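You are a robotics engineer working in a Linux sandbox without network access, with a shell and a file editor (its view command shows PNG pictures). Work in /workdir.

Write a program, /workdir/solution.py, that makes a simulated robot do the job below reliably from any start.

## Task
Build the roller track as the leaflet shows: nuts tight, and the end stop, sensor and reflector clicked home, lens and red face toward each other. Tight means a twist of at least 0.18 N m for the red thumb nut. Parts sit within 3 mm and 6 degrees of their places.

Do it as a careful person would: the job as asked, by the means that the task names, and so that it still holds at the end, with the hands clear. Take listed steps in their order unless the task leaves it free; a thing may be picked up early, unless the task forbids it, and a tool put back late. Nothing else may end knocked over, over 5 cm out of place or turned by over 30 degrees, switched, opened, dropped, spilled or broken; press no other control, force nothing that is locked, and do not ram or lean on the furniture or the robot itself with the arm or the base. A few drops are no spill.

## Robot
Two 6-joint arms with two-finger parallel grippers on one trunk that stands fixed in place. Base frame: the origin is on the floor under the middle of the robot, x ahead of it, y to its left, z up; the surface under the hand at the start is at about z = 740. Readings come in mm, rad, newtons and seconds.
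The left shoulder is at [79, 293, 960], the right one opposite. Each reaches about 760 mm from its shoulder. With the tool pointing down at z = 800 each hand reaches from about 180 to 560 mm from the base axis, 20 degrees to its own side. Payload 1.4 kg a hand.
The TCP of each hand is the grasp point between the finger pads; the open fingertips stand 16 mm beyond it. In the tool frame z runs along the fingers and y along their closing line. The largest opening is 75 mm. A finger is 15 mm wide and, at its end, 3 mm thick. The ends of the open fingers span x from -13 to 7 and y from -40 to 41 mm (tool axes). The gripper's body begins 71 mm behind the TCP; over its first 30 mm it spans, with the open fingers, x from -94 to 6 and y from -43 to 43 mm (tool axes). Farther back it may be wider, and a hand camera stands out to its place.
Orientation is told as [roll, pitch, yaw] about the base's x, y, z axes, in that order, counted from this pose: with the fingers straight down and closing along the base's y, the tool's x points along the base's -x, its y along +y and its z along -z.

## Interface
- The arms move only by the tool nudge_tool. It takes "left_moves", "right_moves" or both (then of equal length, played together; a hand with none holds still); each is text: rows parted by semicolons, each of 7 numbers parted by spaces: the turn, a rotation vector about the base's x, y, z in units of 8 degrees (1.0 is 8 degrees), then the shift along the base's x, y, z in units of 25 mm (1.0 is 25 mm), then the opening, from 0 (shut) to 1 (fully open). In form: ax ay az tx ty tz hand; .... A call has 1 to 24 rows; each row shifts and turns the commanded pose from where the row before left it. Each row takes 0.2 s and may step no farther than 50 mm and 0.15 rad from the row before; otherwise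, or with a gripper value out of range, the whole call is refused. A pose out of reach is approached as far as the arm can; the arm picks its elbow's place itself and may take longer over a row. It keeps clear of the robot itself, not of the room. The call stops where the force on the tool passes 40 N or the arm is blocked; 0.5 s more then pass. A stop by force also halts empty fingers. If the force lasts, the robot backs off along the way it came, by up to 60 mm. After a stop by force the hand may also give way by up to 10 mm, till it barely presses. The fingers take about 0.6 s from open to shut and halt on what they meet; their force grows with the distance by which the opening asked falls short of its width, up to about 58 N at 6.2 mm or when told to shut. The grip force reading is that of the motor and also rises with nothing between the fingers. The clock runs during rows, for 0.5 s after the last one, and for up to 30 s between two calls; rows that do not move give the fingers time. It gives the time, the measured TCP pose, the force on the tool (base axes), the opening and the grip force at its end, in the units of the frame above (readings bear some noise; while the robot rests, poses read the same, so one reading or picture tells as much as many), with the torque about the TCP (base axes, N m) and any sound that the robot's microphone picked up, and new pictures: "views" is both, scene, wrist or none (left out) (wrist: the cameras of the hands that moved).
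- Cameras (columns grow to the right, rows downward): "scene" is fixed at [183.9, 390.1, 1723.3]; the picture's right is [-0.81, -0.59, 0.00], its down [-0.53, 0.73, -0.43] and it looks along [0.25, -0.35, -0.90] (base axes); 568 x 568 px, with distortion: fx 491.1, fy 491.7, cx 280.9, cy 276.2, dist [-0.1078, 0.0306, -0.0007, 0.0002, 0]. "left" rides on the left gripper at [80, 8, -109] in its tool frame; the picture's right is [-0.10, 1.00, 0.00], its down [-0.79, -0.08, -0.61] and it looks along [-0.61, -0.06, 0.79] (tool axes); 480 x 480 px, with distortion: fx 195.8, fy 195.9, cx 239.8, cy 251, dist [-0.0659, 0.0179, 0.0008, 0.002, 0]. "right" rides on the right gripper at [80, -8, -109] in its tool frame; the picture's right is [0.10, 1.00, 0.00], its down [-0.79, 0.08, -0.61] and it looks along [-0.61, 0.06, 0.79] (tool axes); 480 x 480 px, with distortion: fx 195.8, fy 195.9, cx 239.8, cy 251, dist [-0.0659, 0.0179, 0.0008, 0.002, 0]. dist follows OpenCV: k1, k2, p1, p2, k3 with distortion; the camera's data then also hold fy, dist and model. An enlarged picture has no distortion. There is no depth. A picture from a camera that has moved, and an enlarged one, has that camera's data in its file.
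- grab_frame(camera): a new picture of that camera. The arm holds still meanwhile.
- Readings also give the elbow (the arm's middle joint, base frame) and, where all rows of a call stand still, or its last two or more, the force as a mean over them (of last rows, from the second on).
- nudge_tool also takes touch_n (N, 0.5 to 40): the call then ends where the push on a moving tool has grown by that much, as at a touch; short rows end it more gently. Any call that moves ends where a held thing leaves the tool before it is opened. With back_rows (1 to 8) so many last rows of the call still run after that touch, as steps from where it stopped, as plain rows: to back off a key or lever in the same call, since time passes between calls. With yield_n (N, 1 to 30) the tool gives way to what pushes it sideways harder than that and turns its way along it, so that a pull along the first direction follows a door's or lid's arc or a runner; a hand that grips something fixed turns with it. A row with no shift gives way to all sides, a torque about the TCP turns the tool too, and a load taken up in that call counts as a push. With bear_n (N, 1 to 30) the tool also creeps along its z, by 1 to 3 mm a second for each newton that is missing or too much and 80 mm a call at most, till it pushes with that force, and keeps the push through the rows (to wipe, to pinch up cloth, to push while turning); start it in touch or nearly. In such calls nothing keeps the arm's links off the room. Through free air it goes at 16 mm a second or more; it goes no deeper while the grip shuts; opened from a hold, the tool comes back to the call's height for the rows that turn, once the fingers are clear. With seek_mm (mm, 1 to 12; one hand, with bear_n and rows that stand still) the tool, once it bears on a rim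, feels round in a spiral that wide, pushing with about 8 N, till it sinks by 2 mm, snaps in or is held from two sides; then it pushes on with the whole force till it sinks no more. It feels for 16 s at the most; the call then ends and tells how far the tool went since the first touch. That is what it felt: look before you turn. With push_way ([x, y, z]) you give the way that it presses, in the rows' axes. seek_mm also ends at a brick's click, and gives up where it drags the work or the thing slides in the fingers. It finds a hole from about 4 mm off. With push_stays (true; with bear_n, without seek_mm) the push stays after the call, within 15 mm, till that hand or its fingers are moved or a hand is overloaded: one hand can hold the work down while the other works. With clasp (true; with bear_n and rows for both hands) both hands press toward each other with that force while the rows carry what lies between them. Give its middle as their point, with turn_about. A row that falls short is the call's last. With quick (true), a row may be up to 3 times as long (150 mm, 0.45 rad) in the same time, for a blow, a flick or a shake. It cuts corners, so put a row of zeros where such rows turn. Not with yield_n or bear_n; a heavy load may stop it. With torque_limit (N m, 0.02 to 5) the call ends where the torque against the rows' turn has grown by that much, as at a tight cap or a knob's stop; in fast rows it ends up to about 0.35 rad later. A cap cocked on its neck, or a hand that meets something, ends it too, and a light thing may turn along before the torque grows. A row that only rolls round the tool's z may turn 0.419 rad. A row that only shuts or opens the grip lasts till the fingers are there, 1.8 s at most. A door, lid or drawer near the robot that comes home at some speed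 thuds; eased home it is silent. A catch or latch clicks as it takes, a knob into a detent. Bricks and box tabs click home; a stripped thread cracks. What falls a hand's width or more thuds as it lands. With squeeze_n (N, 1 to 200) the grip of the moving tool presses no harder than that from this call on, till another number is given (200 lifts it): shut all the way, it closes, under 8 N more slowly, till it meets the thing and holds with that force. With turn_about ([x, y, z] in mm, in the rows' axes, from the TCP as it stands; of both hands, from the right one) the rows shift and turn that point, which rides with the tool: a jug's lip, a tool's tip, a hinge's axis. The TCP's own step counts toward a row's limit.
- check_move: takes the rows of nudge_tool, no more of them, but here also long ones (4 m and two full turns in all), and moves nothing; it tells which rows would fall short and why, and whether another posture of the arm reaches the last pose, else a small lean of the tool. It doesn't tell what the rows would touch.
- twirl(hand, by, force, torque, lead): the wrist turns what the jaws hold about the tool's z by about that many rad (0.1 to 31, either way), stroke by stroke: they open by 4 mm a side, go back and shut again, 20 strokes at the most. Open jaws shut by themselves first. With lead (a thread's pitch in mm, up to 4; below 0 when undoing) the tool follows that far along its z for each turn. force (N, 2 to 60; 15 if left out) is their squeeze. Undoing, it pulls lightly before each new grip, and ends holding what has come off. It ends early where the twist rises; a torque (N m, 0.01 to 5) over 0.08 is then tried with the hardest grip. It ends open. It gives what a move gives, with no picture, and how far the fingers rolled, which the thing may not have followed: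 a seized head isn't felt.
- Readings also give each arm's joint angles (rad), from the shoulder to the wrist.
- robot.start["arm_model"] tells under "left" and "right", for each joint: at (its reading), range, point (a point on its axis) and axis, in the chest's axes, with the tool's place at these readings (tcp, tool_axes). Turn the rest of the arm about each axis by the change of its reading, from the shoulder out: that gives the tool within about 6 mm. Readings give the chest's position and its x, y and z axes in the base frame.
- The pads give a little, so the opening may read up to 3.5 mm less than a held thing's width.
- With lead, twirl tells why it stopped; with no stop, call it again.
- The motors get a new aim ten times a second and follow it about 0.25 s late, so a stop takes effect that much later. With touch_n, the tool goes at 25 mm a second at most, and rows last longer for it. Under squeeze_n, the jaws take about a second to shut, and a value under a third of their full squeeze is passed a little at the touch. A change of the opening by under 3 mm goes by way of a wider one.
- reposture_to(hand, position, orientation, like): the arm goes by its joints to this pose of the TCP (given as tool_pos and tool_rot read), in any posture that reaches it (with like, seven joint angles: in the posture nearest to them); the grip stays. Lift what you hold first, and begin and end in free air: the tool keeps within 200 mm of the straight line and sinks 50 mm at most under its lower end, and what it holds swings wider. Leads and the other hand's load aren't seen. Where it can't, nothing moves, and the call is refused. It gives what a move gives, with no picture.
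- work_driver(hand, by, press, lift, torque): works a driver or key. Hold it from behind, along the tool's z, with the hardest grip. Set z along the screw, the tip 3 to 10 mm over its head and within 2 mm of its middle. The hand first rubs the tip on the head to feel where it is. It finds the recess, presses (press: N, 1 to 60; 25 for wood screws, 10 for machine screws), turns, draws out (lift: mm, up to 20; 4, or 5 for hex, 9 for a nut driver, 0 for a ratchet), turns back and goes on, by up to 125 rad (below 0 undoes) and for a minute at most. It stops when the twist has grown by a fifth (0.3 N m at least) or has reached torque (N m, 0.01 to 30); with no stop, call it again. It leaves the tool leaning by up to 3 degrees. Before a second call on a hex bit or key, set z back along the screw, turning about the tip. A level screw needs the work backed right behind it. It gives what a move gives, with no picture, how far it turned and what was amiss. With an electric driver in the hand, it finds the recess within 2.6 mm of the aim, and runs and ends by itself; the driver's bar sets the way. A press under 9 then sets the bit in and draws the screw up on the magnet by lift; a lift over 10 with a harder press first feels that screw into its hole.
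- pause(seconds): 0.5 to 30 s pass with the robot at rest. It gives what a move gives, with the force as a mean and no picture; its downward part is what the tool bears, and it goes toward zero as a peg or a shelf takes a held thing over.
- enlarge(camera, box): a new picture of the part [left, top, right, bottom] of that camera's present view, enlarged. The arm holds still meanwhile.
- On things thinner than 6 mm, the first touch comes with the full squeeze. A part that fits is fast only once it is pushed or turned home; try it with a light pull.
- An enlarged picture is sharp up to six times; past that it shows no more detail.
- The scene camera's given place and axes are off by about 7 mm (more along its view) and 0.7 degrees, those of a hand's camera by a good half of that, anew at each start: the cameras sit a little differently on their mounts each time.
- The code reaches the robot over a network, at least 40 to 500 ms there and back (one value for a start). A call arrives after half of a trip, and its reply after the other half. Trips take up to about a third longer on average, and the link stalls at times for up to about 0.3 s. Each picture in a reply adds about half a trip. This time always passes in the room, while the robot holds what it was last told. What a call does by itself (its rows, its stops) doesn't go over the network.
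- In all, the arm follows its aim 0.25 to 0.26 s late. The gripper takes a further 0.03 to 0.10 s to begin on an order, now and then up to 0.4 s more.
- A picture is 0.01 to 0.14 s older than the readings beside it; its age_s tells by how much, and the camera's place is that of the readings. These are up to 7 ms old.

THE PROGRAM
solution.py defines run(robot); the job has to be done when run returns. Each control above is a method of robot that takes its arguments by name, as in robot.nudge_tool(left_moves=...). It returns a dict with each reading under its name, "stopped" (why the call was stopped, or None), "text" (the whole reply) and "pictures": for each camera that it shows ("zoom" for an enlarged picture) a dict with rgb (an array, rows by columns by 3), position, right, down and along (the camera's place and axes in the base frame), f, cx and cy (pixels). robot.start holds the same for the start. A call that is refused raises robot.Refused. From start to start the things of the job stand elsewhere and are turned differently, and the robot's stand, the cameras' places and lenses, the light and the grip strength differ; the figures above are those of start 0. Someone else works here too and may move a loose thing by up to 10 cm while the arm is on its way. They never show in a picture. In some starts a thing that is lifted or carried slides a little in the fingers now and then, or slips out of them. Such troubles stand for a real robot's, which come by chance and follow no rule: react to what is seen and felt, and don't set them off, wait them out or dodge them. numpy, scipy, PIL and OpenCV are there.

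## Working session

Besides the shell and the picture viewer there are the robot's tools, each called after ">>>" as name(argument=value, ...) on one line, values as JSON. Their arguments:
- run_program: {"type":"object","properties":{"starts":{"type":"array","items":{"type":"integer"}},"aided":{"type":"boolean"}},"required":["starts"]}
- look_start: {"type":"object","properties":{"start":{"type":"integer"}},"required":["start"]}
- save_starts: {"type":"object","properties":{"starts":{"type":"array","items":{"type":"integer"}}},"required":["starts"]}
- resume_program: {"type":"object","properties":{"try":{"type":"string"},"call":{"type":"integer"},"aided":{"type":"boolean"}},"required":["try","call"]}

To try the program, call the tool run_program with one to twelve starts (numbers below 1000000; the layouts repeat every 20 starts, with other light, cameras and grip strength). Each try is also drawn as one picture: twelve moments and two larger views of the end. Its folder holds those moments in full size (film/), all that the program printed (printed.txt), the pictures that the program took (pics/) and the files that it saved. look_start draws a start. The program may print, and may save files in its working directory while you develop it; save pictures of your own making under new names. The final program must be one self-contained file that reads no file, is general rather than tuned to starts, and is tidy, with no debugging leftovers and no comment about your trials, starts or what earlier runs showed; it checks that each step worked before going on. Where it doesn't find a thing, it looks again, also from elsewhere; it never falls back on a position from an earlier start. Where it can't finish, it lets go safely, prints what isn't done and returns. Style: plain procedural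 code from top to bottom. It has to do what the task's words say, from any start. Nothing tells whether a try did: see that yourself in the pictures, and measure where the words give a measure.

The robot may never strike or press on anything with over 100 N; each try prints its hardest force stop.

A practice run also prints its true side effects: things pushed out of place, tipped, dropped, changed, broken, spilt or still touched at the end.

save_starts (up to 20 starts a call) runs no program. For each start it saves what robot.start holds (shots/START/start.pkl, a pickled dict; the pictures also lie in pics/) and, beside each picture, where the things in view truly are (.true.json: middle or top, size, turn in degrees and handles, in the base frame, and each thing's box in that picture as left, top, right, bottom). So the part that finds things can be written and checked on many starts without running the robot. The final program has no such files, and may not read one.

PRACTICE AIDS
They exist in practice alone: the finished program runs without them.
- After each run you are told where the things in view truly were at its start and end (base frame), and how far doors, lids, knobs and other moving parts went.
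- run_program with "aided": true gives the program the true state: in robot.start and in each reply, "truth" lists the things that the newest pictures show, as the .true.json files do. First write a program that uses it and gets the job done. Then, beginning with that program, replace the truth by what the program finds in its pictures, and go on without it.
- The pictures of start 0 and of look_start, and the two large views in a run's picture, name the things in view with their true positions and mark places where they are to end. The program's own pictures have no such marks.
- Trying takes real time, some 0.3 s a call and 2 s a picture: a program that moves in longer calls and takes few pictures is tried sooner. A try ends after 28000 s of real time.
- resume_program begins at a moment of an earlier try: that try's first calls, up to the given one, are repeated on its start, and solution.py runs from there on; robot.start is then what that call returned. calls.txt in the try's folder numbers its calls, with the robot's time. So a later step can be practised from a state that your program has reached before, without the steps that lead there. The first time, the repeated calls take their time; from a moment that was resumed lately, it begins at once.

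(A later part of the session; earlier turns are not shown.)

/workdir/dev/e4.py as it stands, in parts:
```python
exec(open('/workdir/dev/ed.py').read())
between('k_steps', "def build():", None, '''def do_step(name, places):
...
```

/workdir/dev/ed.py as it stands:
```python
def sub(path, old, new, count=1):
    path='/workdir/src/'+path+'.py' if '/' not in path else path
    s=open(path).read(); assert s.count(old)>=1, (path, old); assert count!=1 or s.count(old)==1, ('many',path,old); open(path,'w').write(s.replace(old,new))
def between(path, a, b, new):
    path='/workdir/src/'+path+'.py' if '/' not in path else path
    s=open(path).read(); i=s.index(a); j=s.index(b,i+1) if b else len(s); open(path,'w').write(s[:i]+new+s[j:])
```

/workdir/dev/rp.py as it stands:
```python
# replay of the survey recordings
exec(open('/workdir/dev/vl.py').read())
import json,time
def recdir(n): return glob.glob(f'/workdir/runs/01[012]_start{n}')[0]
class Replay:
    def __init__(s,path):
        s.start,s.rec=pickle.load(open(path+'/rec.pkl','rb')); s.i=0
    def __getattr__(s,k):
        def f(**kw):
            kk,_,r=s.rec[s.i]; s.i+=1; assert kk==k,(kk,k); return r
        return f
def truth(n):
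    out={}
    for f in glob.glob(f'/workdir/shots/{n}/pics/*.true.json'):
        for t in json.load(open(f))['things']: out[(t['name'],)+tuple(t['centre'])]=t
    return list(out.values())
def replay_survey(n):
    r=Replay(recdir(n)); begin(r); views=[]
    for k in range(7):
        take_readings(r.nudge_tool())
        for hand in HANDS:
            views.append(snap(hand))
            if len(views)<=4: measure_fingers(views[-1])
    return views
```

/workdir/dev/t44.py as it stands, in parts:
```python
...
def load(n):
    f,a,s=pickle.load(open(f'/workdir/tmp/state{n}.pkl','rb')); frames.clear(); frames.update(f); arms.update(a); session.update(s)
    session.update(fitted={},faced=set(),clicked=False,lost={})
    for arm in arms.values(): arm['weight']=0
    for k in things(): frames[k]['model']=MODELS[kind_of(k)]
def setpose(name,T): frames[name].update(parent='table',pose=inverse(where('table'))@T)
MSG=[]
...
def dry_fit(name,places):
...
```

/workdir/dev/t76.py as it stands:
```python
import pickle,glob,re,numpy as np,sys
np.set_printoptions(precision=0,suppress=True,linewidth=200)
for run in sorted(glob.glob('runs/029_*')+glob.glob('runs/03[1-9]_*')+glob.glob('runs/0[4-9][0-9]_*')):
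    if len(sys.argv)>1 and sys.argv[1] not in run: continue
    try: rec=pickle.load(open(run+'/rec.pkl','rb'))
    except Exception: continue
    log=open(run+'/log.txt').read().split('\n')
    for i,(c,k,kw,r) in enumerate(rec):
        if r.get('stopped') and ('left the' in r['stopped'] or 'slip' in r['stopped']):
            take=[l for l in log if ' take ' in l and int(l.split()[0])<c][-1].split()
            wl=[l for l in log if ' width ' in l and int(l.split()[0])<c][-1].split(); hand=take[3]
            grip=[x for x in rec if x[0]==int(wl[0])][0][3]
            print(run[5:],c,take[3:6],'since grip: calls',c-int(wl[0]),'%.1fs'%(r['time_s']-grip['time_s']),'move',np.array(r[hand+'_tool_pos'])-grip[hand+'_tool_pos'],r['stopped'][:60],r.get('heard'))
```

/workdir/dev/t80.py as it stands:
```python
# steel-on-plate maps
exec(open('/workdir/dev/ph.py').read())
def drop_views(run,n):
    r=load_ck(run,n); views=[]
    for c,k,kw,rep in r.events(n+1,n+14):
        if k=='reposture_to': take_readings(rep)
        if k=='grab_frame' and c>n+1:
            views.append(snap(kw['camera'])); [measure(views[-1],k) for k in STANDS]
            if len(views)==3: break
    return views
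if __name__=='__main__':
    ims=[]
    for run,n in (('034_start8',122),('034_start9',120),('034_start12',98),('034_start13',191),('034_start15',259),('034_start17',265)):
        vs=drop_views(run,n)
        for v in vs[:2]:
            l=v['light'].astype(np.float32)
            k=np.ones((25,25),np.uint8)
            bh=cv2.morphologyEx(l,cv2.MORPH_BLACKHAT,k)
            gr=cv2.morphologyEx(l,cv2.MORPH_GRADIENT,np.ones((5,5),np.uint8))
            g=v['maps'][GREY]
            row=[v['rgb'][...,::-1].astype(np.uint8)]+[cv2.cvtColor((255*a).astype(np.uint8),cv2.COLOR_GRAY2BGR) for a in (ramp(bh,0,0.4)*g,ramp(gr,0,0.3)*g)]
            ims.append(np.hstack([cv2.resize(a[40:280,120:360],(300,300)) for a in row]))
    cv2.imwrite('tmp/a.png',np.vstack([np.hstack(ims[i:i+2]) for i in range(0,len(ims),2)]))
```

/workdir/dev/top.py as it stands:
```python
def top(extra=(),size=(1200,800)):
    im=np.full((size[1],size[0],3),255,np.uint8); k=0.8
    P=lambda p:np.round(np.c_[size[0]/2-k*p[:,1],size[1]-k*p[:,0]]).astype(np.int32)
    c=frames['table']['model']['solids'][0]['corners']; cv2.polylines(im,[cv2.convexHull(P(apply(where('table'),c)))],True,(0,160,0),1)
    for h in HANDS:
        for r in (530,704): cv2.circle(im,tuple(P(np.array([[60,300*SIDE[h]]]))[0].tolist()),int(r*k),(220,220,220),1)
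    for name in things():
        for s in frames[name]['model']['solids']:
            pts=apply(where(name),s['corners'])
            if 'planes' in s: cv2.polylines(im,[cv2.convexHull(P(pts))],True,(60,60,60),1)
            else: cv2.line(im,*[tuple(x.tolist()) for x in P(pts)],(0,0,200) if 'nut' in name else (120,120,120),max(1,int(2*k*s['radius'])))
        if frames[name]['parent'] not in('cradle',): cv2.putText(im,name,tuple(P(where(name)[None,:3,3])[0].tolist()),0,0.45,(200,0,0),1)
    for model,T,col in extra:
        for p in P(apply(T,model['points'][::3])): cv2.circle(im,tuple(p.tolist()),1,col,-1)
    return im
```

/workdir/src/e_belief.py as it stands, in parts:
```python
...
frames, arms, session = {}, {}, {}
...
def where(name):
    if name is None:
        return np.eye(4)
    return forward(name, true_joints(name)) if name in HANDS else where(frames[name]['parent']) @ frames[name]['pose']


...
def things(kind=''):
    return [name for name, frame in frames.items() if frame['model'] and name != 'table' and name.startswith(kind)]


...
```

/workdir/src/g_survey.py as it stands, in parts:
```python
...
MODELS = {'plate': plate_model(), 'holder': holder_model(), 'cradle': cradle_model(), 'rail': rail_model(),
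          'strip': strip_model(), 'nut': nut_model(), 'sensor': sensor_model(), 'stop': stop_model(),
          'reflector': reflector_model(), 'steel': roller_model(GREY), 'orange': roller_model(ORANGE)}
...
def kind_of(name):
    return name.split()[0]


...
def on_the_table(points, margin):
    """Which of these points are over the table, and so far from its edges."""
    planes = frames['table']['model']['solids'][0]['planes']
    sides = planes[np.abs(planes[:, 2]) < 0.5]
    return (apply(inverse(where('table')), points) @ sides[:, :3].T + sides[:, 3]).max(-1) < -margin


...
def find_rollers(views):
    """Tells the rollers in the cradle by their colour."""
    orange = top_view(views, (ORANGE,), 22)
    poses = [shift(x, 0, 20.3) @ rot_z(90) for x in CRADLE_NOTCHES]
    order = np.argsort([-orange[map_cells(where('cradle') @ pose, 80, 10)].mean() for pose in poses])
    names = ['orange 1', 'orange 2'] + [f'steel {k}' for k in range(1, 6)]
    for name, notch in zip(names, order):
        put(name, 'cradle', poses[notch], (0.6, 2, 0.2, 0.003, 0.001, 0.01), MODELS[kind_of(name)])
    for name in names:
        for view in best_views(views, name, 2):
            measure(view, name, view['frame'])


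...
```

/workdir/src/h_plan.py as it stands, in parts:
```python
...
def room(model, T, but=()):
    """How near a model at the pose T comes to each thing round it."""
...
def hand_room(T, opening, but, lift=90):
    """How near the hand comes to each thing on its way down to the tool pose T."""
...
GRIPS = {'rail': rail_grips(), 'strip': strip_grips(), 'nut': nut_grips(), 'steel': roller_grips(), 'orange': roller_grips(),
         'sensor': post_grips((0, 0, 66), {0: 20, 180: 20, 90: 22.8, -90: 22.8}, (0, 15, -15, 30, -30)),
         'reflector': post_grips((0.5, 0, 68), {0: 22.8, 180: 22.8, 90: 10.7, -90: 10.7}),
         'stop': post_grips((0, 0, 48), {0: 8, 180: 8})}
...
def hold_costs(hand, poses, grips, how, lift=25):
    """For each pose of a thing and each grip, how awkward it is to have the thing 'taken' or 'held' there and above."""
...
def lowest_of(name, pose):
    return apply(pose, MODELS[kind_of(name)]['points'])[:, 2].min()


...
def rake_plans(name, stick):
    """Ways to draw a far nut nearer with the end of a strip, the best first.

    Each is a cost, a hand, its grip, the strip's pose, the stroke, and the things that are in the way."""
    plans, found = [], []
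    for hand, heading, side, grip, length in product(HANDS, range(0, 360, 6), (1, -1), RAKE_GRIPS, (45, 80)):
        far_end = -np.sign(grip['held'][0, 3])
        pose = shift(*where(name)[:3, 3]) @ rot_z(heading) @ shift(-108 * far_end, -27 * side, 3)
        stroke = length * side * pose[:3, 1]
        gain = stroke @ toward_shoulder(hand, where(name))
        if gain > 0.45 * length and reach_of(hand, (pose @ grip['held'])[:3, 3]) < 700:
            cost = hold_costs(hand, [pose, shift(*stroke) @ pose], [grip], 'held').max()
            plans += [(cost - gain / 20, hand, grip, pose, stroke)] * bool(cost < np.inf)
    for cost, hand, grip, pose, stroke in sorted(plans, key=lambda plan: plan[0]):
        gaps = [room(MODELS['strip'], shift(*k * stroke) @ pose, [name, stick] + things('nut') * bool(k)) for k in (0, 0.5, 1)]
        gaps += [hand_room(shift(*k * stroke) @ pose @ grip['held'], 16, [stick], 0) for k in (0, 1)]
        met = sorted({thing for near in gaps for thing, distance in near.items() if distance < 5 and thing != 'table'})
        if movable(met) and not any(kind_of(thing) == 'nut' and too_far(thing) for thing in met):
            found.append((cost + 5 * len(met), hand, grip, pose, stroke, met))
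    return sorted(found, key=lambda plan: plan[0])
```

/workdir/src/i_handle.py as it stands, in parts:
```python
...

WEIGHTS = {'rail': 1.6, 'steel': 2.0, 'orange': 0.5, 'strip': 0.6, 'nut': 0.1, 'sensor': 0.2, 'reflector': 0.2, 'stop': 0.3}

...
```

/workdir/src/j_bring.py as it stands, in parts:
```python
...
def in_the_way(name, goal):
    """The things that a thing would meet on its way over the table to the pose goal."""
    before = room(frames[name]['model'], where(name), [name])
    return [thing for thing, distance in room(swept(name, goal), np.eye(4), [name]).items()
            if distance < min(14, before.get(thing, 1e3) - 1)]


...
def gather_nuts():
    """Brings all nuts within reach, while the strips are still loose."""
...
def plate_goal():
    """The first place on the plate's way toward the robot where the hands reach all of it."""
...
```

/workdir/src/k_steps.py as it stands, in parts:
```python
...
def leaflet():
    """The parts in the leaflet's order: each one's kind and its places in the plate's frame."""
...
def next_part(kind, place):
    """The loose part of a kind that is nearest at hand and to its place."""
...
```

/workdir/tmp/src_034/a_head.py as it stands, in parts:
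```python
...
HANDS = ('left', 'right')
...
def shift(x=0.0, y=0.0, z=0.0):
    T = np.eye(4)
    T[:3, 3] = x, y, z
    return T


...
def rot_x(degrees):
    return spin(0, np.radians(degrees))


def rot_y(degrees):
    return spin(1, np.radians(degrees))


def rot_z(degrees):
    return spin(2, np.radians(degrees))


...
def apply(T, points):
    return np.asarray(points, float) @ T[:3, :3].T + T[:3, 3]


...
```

```bash
cd /workdir && cat > dev/t85.py <<'EOF'
import sys
N=int(sys.argv[1]); __name__='x'
exec(open('/workdir/dev/t44.py').read()); exec(open('/workdir/dev/top.py').read())
f,a,s=pickle.load(open(f'/workdir/tmp/state{N+100}.pkl','rb')); frames.clear(); frames.update(f); arms.update(a); session.update(s)
for k in things(): frames[k]['model']=MODELS[kind_of(k)]
gather_nuts(); MSG.clear()
for kind,places in leaflet()[9:15]:
    name=next_part(kind,places[0]); T=where(name); keep=dict(frames[name]); dry_fit(name,places); print(MSG)
    if '!!!' in ' '.join(MSG):
        frames[name].update(keep); del session['fitted'][name]; cv2.imwrite('tmp/top.png',top())
        for h in HANDS:
            c=hold_costs(h,[where(name)],GRIPS['nut'],'taken')[0]
            for k in np.argsort(c)[:6]:
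                g=GRIPS['nut'][k]
                if c[k]<np.inf: print(h,c[k],g['pitch'],{a:round(b,1) for a,b in hand_room(where(name)@g['taken'],g['opening'],[name]).items()})
        break
    MSG.clear()
EOF
python dev/t85.py 10; cat tmp/t44a.txt | tail -5 | cut -c1-300
```

```text
['strip 1:r30/0.1', '-> r30/0.1']
['strip 2:r10/0.0', '-> r10/0.1']
['nut 1:r0/0.0', 'park(379,-24,58)r0/0.0;', 'nut 1:l0/0.0', '-> l0/0.0']
['nut 2:r30/0.0', '-> r30/0.4']
['!!!there is no way to fetch the nut 4']
right 1.087529292099497 47 {'table': np.float64(1.9), 'plate': np.float64(69.5), 'holder': np.float64(44.7), 'nut 3': np.float64(-1.4)}
right 1.1254889218645103 47 {'table': np.float64(1.9), 'plate': 1000.0, 'holder': np.float64(42.4), 'stop': np.float64(26.0), 'nut 3': np.float64(-1.2)}
right 1.9573440842730834 47 {'table': np.float64(1.9), 'plate': np.float64(23.8), 'holder': np.float64(57.4), 'rail 1': np.float64(49.7), 'strip 1': np.float64(37.7), 'nut 3': np.float64(-1.4)}
right 2.2154492052831136 47 {'table': np.float64(1.9), 'plate': 1000.0, 'holder': np.float64(42.9), 'stop': np.float64(29.4), 'nut 3': np.float64(-0.6)}
L 7 plate [ 414. -139.] 4
    GATHER strip 1:r10/1.7LEAN13 park(570,-160,0)r10/0.7; strip 2:drag40@35/1.4; strip 2:drag20@26/1.0; strip 1:drag20@11/0.1; strip 1:r40/0.2 park(610,-140,0)r40/0.3; strip 1:r40/0.2 nut 3:rake45@40/1.0; park(610,-140,0)r40/0.2; strip 2:r20/0.3LEAN13 park(430,-560,0)r20/0.1; strip 2:drag40@8/0.0; s
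     157 s
L 8 plate [444. -36.] 4
     38 s
```

```bash
cd /workdir && python - <<'EOF'
exec(open('dev/ed.py').read())
sub('h_plan','''        gaps = [room(MODELS['strip'], shift(*k * stroke) @ pose, [name, stick] + things('nut') * bool(k)) for k in (0, 0.5, 1)]
        gaps += [hand_room(shift(*k * stroke) @ pose @ grip['held'], 16, [stick], 0) for k in (0, 1)]
''','''        gaps = [room(MODELS['strip'], shift(*k * stroke) @ pose, [name, stick]) for k in (0, 0.5, 1)]
        gaps += [hand_room(shift(*k * stroke) @ pose @ grip['held'], 16, [stick], 0) for k in (0, 1)]
        gaps += [{thing: distance - 15 for thing, distance in room(MODELS['nut'], shift(*stroke) @ where(name), [name, stick]).items()}]
''')
EOF
python dev/t85.py 10 | cut -c1-300 & python dev/t83.py 7 | grep -v PLANS | grep -v '^\[\]'; wait
```

```text
['strip 1:r30/0.1', '-> r30/0.1']
['strip 2:r20/0.0', '-> r20/0.1']
['nut 1:r0/0.0', 'park(379,-24,58)r0/0.0;', 'nut 1:l0/0.0', '-> l0/0.0']
['nut 3:r30/0.0', '-> r30/0.4']
['nut 2:r0/0.0', '-> r0/0.0']
['nut 4:r47/0.6', 'park(570,-280,0)r47/0.0;', 'nut 4:r15/0.0', '-> r15/0.0']
['strip 1:r10/1.7LEAN13', 'park(570,-160,0)r10/0.7;']
['strip 2:drag40@35/1.4;']
['strip 2:drag20@26/1.0;']
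['strip 1:drag20@11/0.1;', 'strip 1:r40/0.2', 'park(610,-140,0)r40/0.3;', 'strip 1:r40/0.2']
['nut 3:rake45@40/1.0;']
['park(610,-140,0)r40/0.2;', 'nut 3:r47/0.5', 'park(430,-560,0)r47/0.1;']
['strip 2:r20/0.3LEAN13', 'park(350,200,0)r20/0.7;']
['strip 2:r25/0.5']
['nut 4:rake45@25/0.7;']
['nut 4:rake45@25/0.5;']
['park(390,200,0)r25/0.3;', 'strip 2:r30/0.3']
['nut 4:rake44@30/1.1;', 'park(390,200,0)r30/0.3;']
[[783.0, -470.0, 747.0], [459.0, -390.0, 747.0], [378.0, -319.0, 747.0], [757.0, -418.0, 747.0]]
```

```bash
cd /workdir && cat > dev/t86.py <<'EOF'
import sys
N=int(sys.argv[1]); KS=sys.argv[2].split(','); __name__='x'
exec(open('/workdir/dev/t44.py').read()); exec(open('/workdir/dev/top.py').read())
rng=np.random.default_rng(N)
POST={'rail 1':[rot_x(90),rot_x(-90),rot_x(180)],'strip 1':[rot_x(90)],'nut 1':[rot_x(180),rot_x(90),rot_x(42)],'stop':[rot_x(90),rot_y(90)],
      'sensor':[rot_x(95),rot_y(-97),rot_y(100)],'reflector':[rot_y(90),rot_y(-90),rot_x(97)],'steel 1':[np.eye(4)],'orange 1':[np.eye(4)]}
for name,tilts in POST.items():
  if kind_of(name) not in KS: continue
  for tilt in tilts:
    for rep in range(2):
        load(N); setpose('plate',plate_goal())
        for x in in_the_way('plate',where('plate')): pass
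        for _ in range(200):
            xy=np.r_[rng.uniform(340,620),rng.choice([-1,1])*rng.uniform(200,520)]
            T=shift(*xy,where('table')[2,3]-lowest_of(name,tilt))@rot_z(rng.uniform(0,360))@tilt
            if min(room(frames[name]['model'],T,[name]).values(),default=1e3)>15 and on_the_table(apply(T,frames[name]['model']['points']),0).all(): break
        setpose(name,T); MSG.clear(); t=time.time()
        places=next(p for k,p in leaflet() if k==kind_of(name))
        dry_fit(name,places); print(name,'up',tilt[2,:3].round(1),xy.round(),' '.join(MSG).replace(name+':',''),'%.0fs'%(time.time()-t),flush=True)
EOF
timeout 570 python dev/t86.py 5 rail,strip,steel,orange,stop > tmp/o1 2>&1 & timeout 570 python dev/t86.py 5 nut,sensor,reflector > tmp/o2 2>&1; wait; cut -c1-330 tmp/o1 tmp/o2
```

```text
rail 1 up [0. 1. 0.] [ 436. -462.] r66t/0.1 park(459,37,12)r66t/0.5; l20/0.1 -> l20/0.1 2s
rail 1 up [0. 1. 0.] [535. 375.] !!!there is no way to fetch the rail 1 28s
rail 1 up [ 0. -1.  0.] [507. 451.] !!!there is no way to fetch the rail 1 2s
rail 1 up [ 0. -1.  0.] [ 423. -471.] r60t/0.2 park(410,-440,0)r60t/0.3; r30/0.3 -> r30/0.2 4s
rail 1 up [ 0.  0. -1.] [ 366. -424.] !!!there is no way to fetch the rail 1 7s
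rail 1 up [ 0.  0. -1.] [ 343. -387.] !!!there is no way to fetch the rail 1 7s
strip 1 up [0. 1. 0.] [610. 250.] !!!there is no way to fetch the strip 1 2s
strip 1 up [0. 1. 0.] [ 418. -449.] !!!there is no way to fetch the strip 1 12s
stop up [0. 1. 0.] [618. 228.] !!!there is no way to fetch the stop 0s
stop up [0. 1. 0.] [598. 280.] !!!there is no way to fetch the stop 0s
stop up [-1.  0.  0.] [599. 302.] !!!there is no way to fetch the stop 5s
stop up [-1.  0.  0.] [603. 236.] !!!there is no way to fetch the stop 0s
steel 1 up [0. 0. 1.] [ 488. -515.] !!!there is no way to fetch the steel 1 2s
steel 1 up [0. 0. 1.] [ 360. -432.] !!!there is no way to fetch the steel 1 2s
orange 1 up [0. 0. 1.] [ 380. -459.] !!!there is no way to fetch the orange 1 2s
orange 1 up [0. 0. 1.] [ 378. -492.] !!!there is no way to fetch the orange 1 3s
nut 1 up [ 0.  0. -1.] [ 353. -520.] !!!there is no way to fetch the nut 1 12s
nut 1 up [ 0.  0. -1.] [584. 273.] rail 1:l10/0.0 park(530,460,0)l10/0.0; !!!there is no way to fetch the nut 1 22s
nut 1 up [0. 1. 0.] [ 481. -340.] r90/0.0 park(490,-320,13 tilt90)r90/0.0; r90/0.0 park(490,-320,13 tilt90)r90/0.0; r90/0.0 park(490,-320,13 tilt90)r90/0.0; r90/0.0 park(490,-320,13 tilt90)r90/0.0; r90/0.0 park(490,-320,13 tilt90)r90/0.0; r90/0.0 park(490,-320,13 tilt90)r90/0.0; r90/0.0 park(490,-320,13 tilt90)r90/0.0; r90/0.0 p
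nut 1 up [0. 1. 0.] [ 406. -456.] r-90/0.0 park(410,-440,13 tilt90)r-90/0.0; r-42/0.7 park(330,-180,0)r-42/0.7; l30/0.7 -> l30/0.0 10s
nut 1 up [0.  0.7 0.7] [ 482. -276.] r40/0.0 park(590,40,0)r40/0.1; l30/0.1 -> l30/0.0 4s
nut 1 up [0.  0.7 0.7] [ 532. -348.] r48/0.1 park(370,240,0)r48/0.6; l0/0.0 -> l0/0.0 3s
sensor up [ 0.   1.  -0.1] [ 445. -456.] r105/0.0 park(450,-480,10 tilt90)r105/0.1; r50/0.2 park(470,-520,0)r50/0.0; r0/0.0 -> r0/0.0 8s
sensor up [ 0.   1.  -0.1] [602. 305.] !!!there is no way to fetch the sensor 1s
sensor up [ 1.   0.  -0.1] [ 453. -475.] r-66/0.1 park(450,-480,0)r-66/0.3; r0/0.0 -> r0/0.0 2s
sensor up [ 1.   0.  -0.1] [ 379. -369.] r58/0.1 park(410,-400,0)r58/0.3; r0/0.0 -> r0/0.0 2s
sensor up [-1.   0.  -0.2] [ 457. -451.] r105/0.4 park(450,-480,14 tilt90)r105/0.1; r50/0.2 park(470,-520,0)r50/0.0; r10/0.0 -> r10/0.0 7s
sensor up [-1.   0.  -0.2] [ 571. -479.] r-50/0.1 park(490,-480,0)r-50/0.3; r0/0.0 -> r0/0.0 2s
reflector up [-1.  0.  0.] [ 474. -467.] r105/0.0 park(450,-480,6 tilt90)r105/0.1; r-50/0.2 park(430,-480,0)r-50/0.2; r30/0.2 -> r30/0.1 4s
reflector up [-1.  0.  0.] [ 366. -499.] r-66/0.6 park(350,-440,0)r-66/0.3; r30/0.3 -> r30/0.1 0s
reflector up [1. 0. 0.] [ 368. -473.] r90/0.0 park(390,-480,6 tilt90)r90/0.0; r66/0.1 park(530,-520,0)r66/0.0; r30/0.0 -> r30/0.1 4s
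reflector up [1. 0. 0.] [ 369. -443.] r-66/0.5 park(370,-420,0)r-66/0.3; r30/0.2 -> r30/0.1 1s
reflector up [ 0.   1.  -0.1] [ 475. -503.] r105/0.1 park(450,-480,11 tilt90)r105/0.1; r50/0.2 park(470,-520,0)r50/0.0; r30/0.2 -> r30/0.1 5s
reflector up [ 0.   1.  -0.1] [ 474. -486.] r72/1.0 park(490,-500,0)r72/0.3; r30/0.1 -> r30/0.1 0s
```

```bash
cd /workdir; sed -n 1,60p dev/t81.py; python - <<'EOF'
import glob
print(sorted(glob.glob('/workdir/runs/034*')))
EOF
python dev/t76.py 2>&1 | tail -30
```

```text
# bench of the tumbled finder on run 034: t81.py OUT starts... (env K = kinds)
exec(open('/workdir/dev/t80.py').read().split("if __name__")[0])
import re
V=os.environ.get('V'); kinds=os.environ.get('K','').split()
def note(kind,*a):
    if V and kind=='guess': print('    ',*[np.round(x,2) if not isinstance(x,str) else x for x in a[1:]])
ims=[]
for s in sys.argv[2:]:
    run=f'034_start{s}'; known={}; cache=f'/workdir/tmp/known_{s}.pkl'
    old=pickle.load(open(cache,'rb')) if os.path.exists(cache) else {}
    for l in open(f'/workdir/runs/{run}/log.txt'):
        g=re.search(r'CHECKPOINT dropped (\w+( \d)?) resume at (\d+)',l)
        if not g: continue
        name,n=g[1],int(g[3])
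        if kinds and kind_of(name) not in kinds:
            if name in old: known[name]=old[name]
            continue
        views=drop_views(run,n); last=where(name)
        for k,p in known.items(): put(k,'table',p,TUMBLED,MODELS[kind_of(k)])
        t=time.time(); ok=find_tumbled(name,views,last); t=time.time()-t
        T=relative(name,'table'); sc=agreement(views,[name]) if ok else 0
        print(s,name,n,ok,'%.2f'%sc,'at',T[:3,3].round(0),'up',T[2,:3].round(2),'moved %.0f'%np.linalg.norm((where(name)-last)[:2,3]),'%.1fs'%t,flush=True)
        if ok: known[name]=T
        v=views[0]; Tc=relative(name,v['frame']) if ok else inverse(where(v['frame']))@shift(*last[:2,3],750)
        im=draw(v,[(MODELS[kind_of(name)],Tc,[],(255,0,255))] if ok else [],4)
        px=project(v,apply(Tc,MODELS[kind_of(name)]['points']))*4; c=(px.min(0)+px.max(0))/2; h=max(np.ptp(px,axis=0).max()/2+40,110 if ok else 400)
        im=cv2.resize(cv2.getRectSubPix(im,(int(2*h),int(2*h)),tuple(map(float,c))),(300,300),interpolation=cv2.INTER_AREA)
        cv2.putText(im,f'{s} {name} {sc:.2f} z{T[2,3]:.0f} u{T[2,2]:.2f}',(4,16),0,0.5,(0,0,255),2); ims.append(im)
    pickle.dump({**old,**known},open(cache,'wb'))
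tile(ims,6,sys.argv[1])
['/workdir/runs/034_start0', '/workdir/runs/034_start1', '/workdir/runs/034_start12', '/workdir/runs/034_start13', '/workdir/runs/034_start15', '/workdir/runs/034_start17', '/workdir/runs/034_start8', '/workdir/runs/034_start9']
029_start0 103 ['left', 'rail', '2'] since grip: calls 6 12.2s move [-134.   48.   33.] stopped in row 1 (left hand): the held thing left the tool;  None
029_start5 813 ['right', 'nut', '3'] since grip: calls 104 168.1s move [-216. -199.  201.] stopped in row 4 (left hand): the held thing left the tool;  None
029_start5 824 ['right', 'nut', '3'] since grip: calls 115 186.6s move [-216. -199.  201.] stopped in row 4 (left hand): the held thing left the tool;  None
029_start5 836 ['right', 'nut', '3'] since grip: calls 127 206.7s move [-216. -199.  201.] stopped in row 4 (left hand): the held thing left the tool;  None
029_start5 1073 ['right', 'nut', '4'] since grip: calls 83 148.2s move [-95. 337.  68.] stopped in row 4 (right hand): the held thing left the tool; None
029_start5 1085 ['right', 'nut', '4'] since grip: calls 95 168.3s move [-94. 311.  59.] stopped in row 4 (right hand): the held thing left the tool; None
031_start20 93 ['left', 'rail', '2'] since grip: calls 3 3.3s move [ 7. -2. 38.] stopped in row 1 (left hand): the held thing left the tool;  None
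031_start21 580 ['right', 'strip', '1'] since grip: calls 1 2.1s move [ 2. -1. 32.] stopped in row 7 (right hand): the held thing left the tool; None
031_start38 60 ['left', 'rail', '1'] since grip: calls 3 4.3s move [  3.  -0. 120.] stopped in row 8 (left hand): the held thing left the tool;  None
032_start52 93 ['left', 'rail', '1'] since grip: calls 3 4.7s move [ 13. -42. 133.] stopped in row 9 (left hand): the held thing left the tool;  None
032_start53 139 ['left', 'rail', '2'] since grip: calls 6 12.4s move [-153. -211.    4.] stopped in row 5 (left hand): the held thing left the tool;  None
034_start9 140 ['right', 'strip', '1'] since grip: calls 3 5.8s move [ -6.  11. 130.] stopped in row 10 (right hand): the held thing left the tool None
```

```bash
cd /workdir && python - <<'EOF'
import pickle,glob,numpy as np,collections
np.set_printoptions(precision=2,suppress=True)
d=collections.defaultdict(list)
for f in sorted(glob.glob('tmp/known_*.pkl')):
    for k,T in pickle.load(open(f,'rb')).items(): d[k.split()[0]].append((f[10:-4],T[:3,3].round(),T[2,:3].round(2)))
for k,v in d.items():
    print(k)
    for x in v: print('   ',*x)
EOF
```

```text
rail
    0 [440. -47.  13.] [-0.    0.02  1.  ]
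    1 [510.  68.  70.] [0. 0. 1.]
    1 [692. 353.   0.] [-0. -0.  1.]
    12 [549. 233.  -0.] [-0.  0.  1.]
    13 [616. 378.  -0.] [-0. -0.  1.]
    13 [722. 424.   0.] [-0. -0.  1.]
    15 [564.  71.   7.] [-0.    1.   -0.01]
    17 [626. 189.  -0.] [-0. -0.  1.]
    8 [523. 204.  26.] [ 0.13 -0.99  0.  ]
    8 [729. 330.   0.] [0. 0. 1.]
    9 [601. 299.  -0.] [-0. -0.  1.]
    9 [430. 148. 139.] [ 0.01 -0.99 -0.1 ]
steel
    0 [458. 130.   9.] [-0.  0.  1.]
    0 [452. 255.  15.] [-0.05  0.    1.  ]
    1 [387. 306.  21.] [-0.02 -0.    1.  ]
    1 [432. 278.   9.] [-0. -0.  1.]
    12 [416. -55.  21.] [ 0. -0.  1.]
    12 [415. 158.   9.] [ 0. -0.  1.]
    13 [498. -43.  21.] [-0. -0.  1.]
    15 [440.  27.  21.] [0. 0. 1.]
    17 [437. 168.  16.] [ 0.08 -0.    1.  ]
    17 [447.  58.  21.] [ 0. -0.  1.]
    8 [426. 106.  21.] [0. 0. 1.]
    8 [395. 298.  21.] [-0.01  0.    1.  ]
    9 [455.  66.  21.] [0. 0. 1.]
nut
    0 [ 306. -304.   -0.] [-0.  0.  1.]
    1 [ 348. -218.    0.] [0. 0. 1.]
    1 [ 327. -328.    0.] [-0.  0.  1.]
    12 [ 348. -261.   -0.] [ 0. -0.  1.]
    12 [ 475. -136.   28.] [-0.    0.01 -1.  ]
    13 [ 368. -180.   -0.] [0. 0. 1.]
    13 [ 485. -176.   -0.] [0. 0. 1.]
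    15 [486.  -6.  13.] [-0.02  0.03  1.  ]
    15 [ 306. -492.   15.] [-0.    0.16 -0.99]
    8 [ 464. -104.   27.] [ 0.    0.01 -1.  ]
orange
    0 [446. 219.  22.] [ 0.02 -0.01  1.  ]
    12 [423. 199.  23.] [0.21 0.03 0.98]
    15 [458.  83.  21.] [-0.    0.02  1.  ]
    17 [448. 200.  23.] [-0.01  0.07  1.  ]
    9 [451. 274.  22.] [-0.    0.04  1.  ]
reflector
    0 [ 446. -289.   16.] [ 0.95 -0.33 -0.01]
    1 [ 485. -217.    6.] [ 0.01 -0.01  1.  ]
    15 [ 484. -225.   18.] [ 0.01 -0.99  0.12]
    17 [ 488. -269.   -0.] [ 0. -0.  1.]
    8 [ 394. -313.   20.] [-0.98  0.01 -0.19]
    9 [ 498. -152.    6.] [ 1.    0.09 -0.03]
strip
    0 [ 567. -447.    0.] [-0. -0.  1.]
    1 [ 573. -298.    3.] [ 0.02 -0.01  1.  ]
    12 [503. -63.  13.] [ 0.01 -0.03  1.  ]
    13 [520. -52.  25.] [-0.07 -0.99  0.11]
    15 [ 635. -291.   -0.] [ 0. -0.  1.]
    17 [ 575. -237.   10.] [0.06 0.01 1.  ]
    8 [ 578. -309.    0.] [ 0. -0.  1.]
stop
    1 [ 433. -397.    4.] [-0.03 -0.96  0.29]
    12 [ 452. -203.   -0.] [ 0. -0.  1.]
    13 [ 430. -324.    6.] [-0. -0.  1.]
    15 [ 445. -416.    5.] [-0.   -0.01  1.  ]
    17 [ 499. -461.    8.] [ 0.01 -0.42  0.91]
    8 [ 393. -423.   21.] [ 0.49 -0.4   0.78]
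    9 [ 507. -280.   18.] [0.01 1.   0.01]
sensor
    1 [353. -85.  13.] [ 0.01 -0.    1.  ]
    12 [ 320. -219.    0.] [-0.  0.  1.]
    15 [ 353. -301.    0.] [-0. -0.  1.]
    17 [ 301. -292.   11.] [ 0.04  1.   -0.01]
    8 [ 347. -176.   12.] [-0.02  0.01  1.  ]
    9 [ 385. -156.    0.] [-0.  0.  1.]
```

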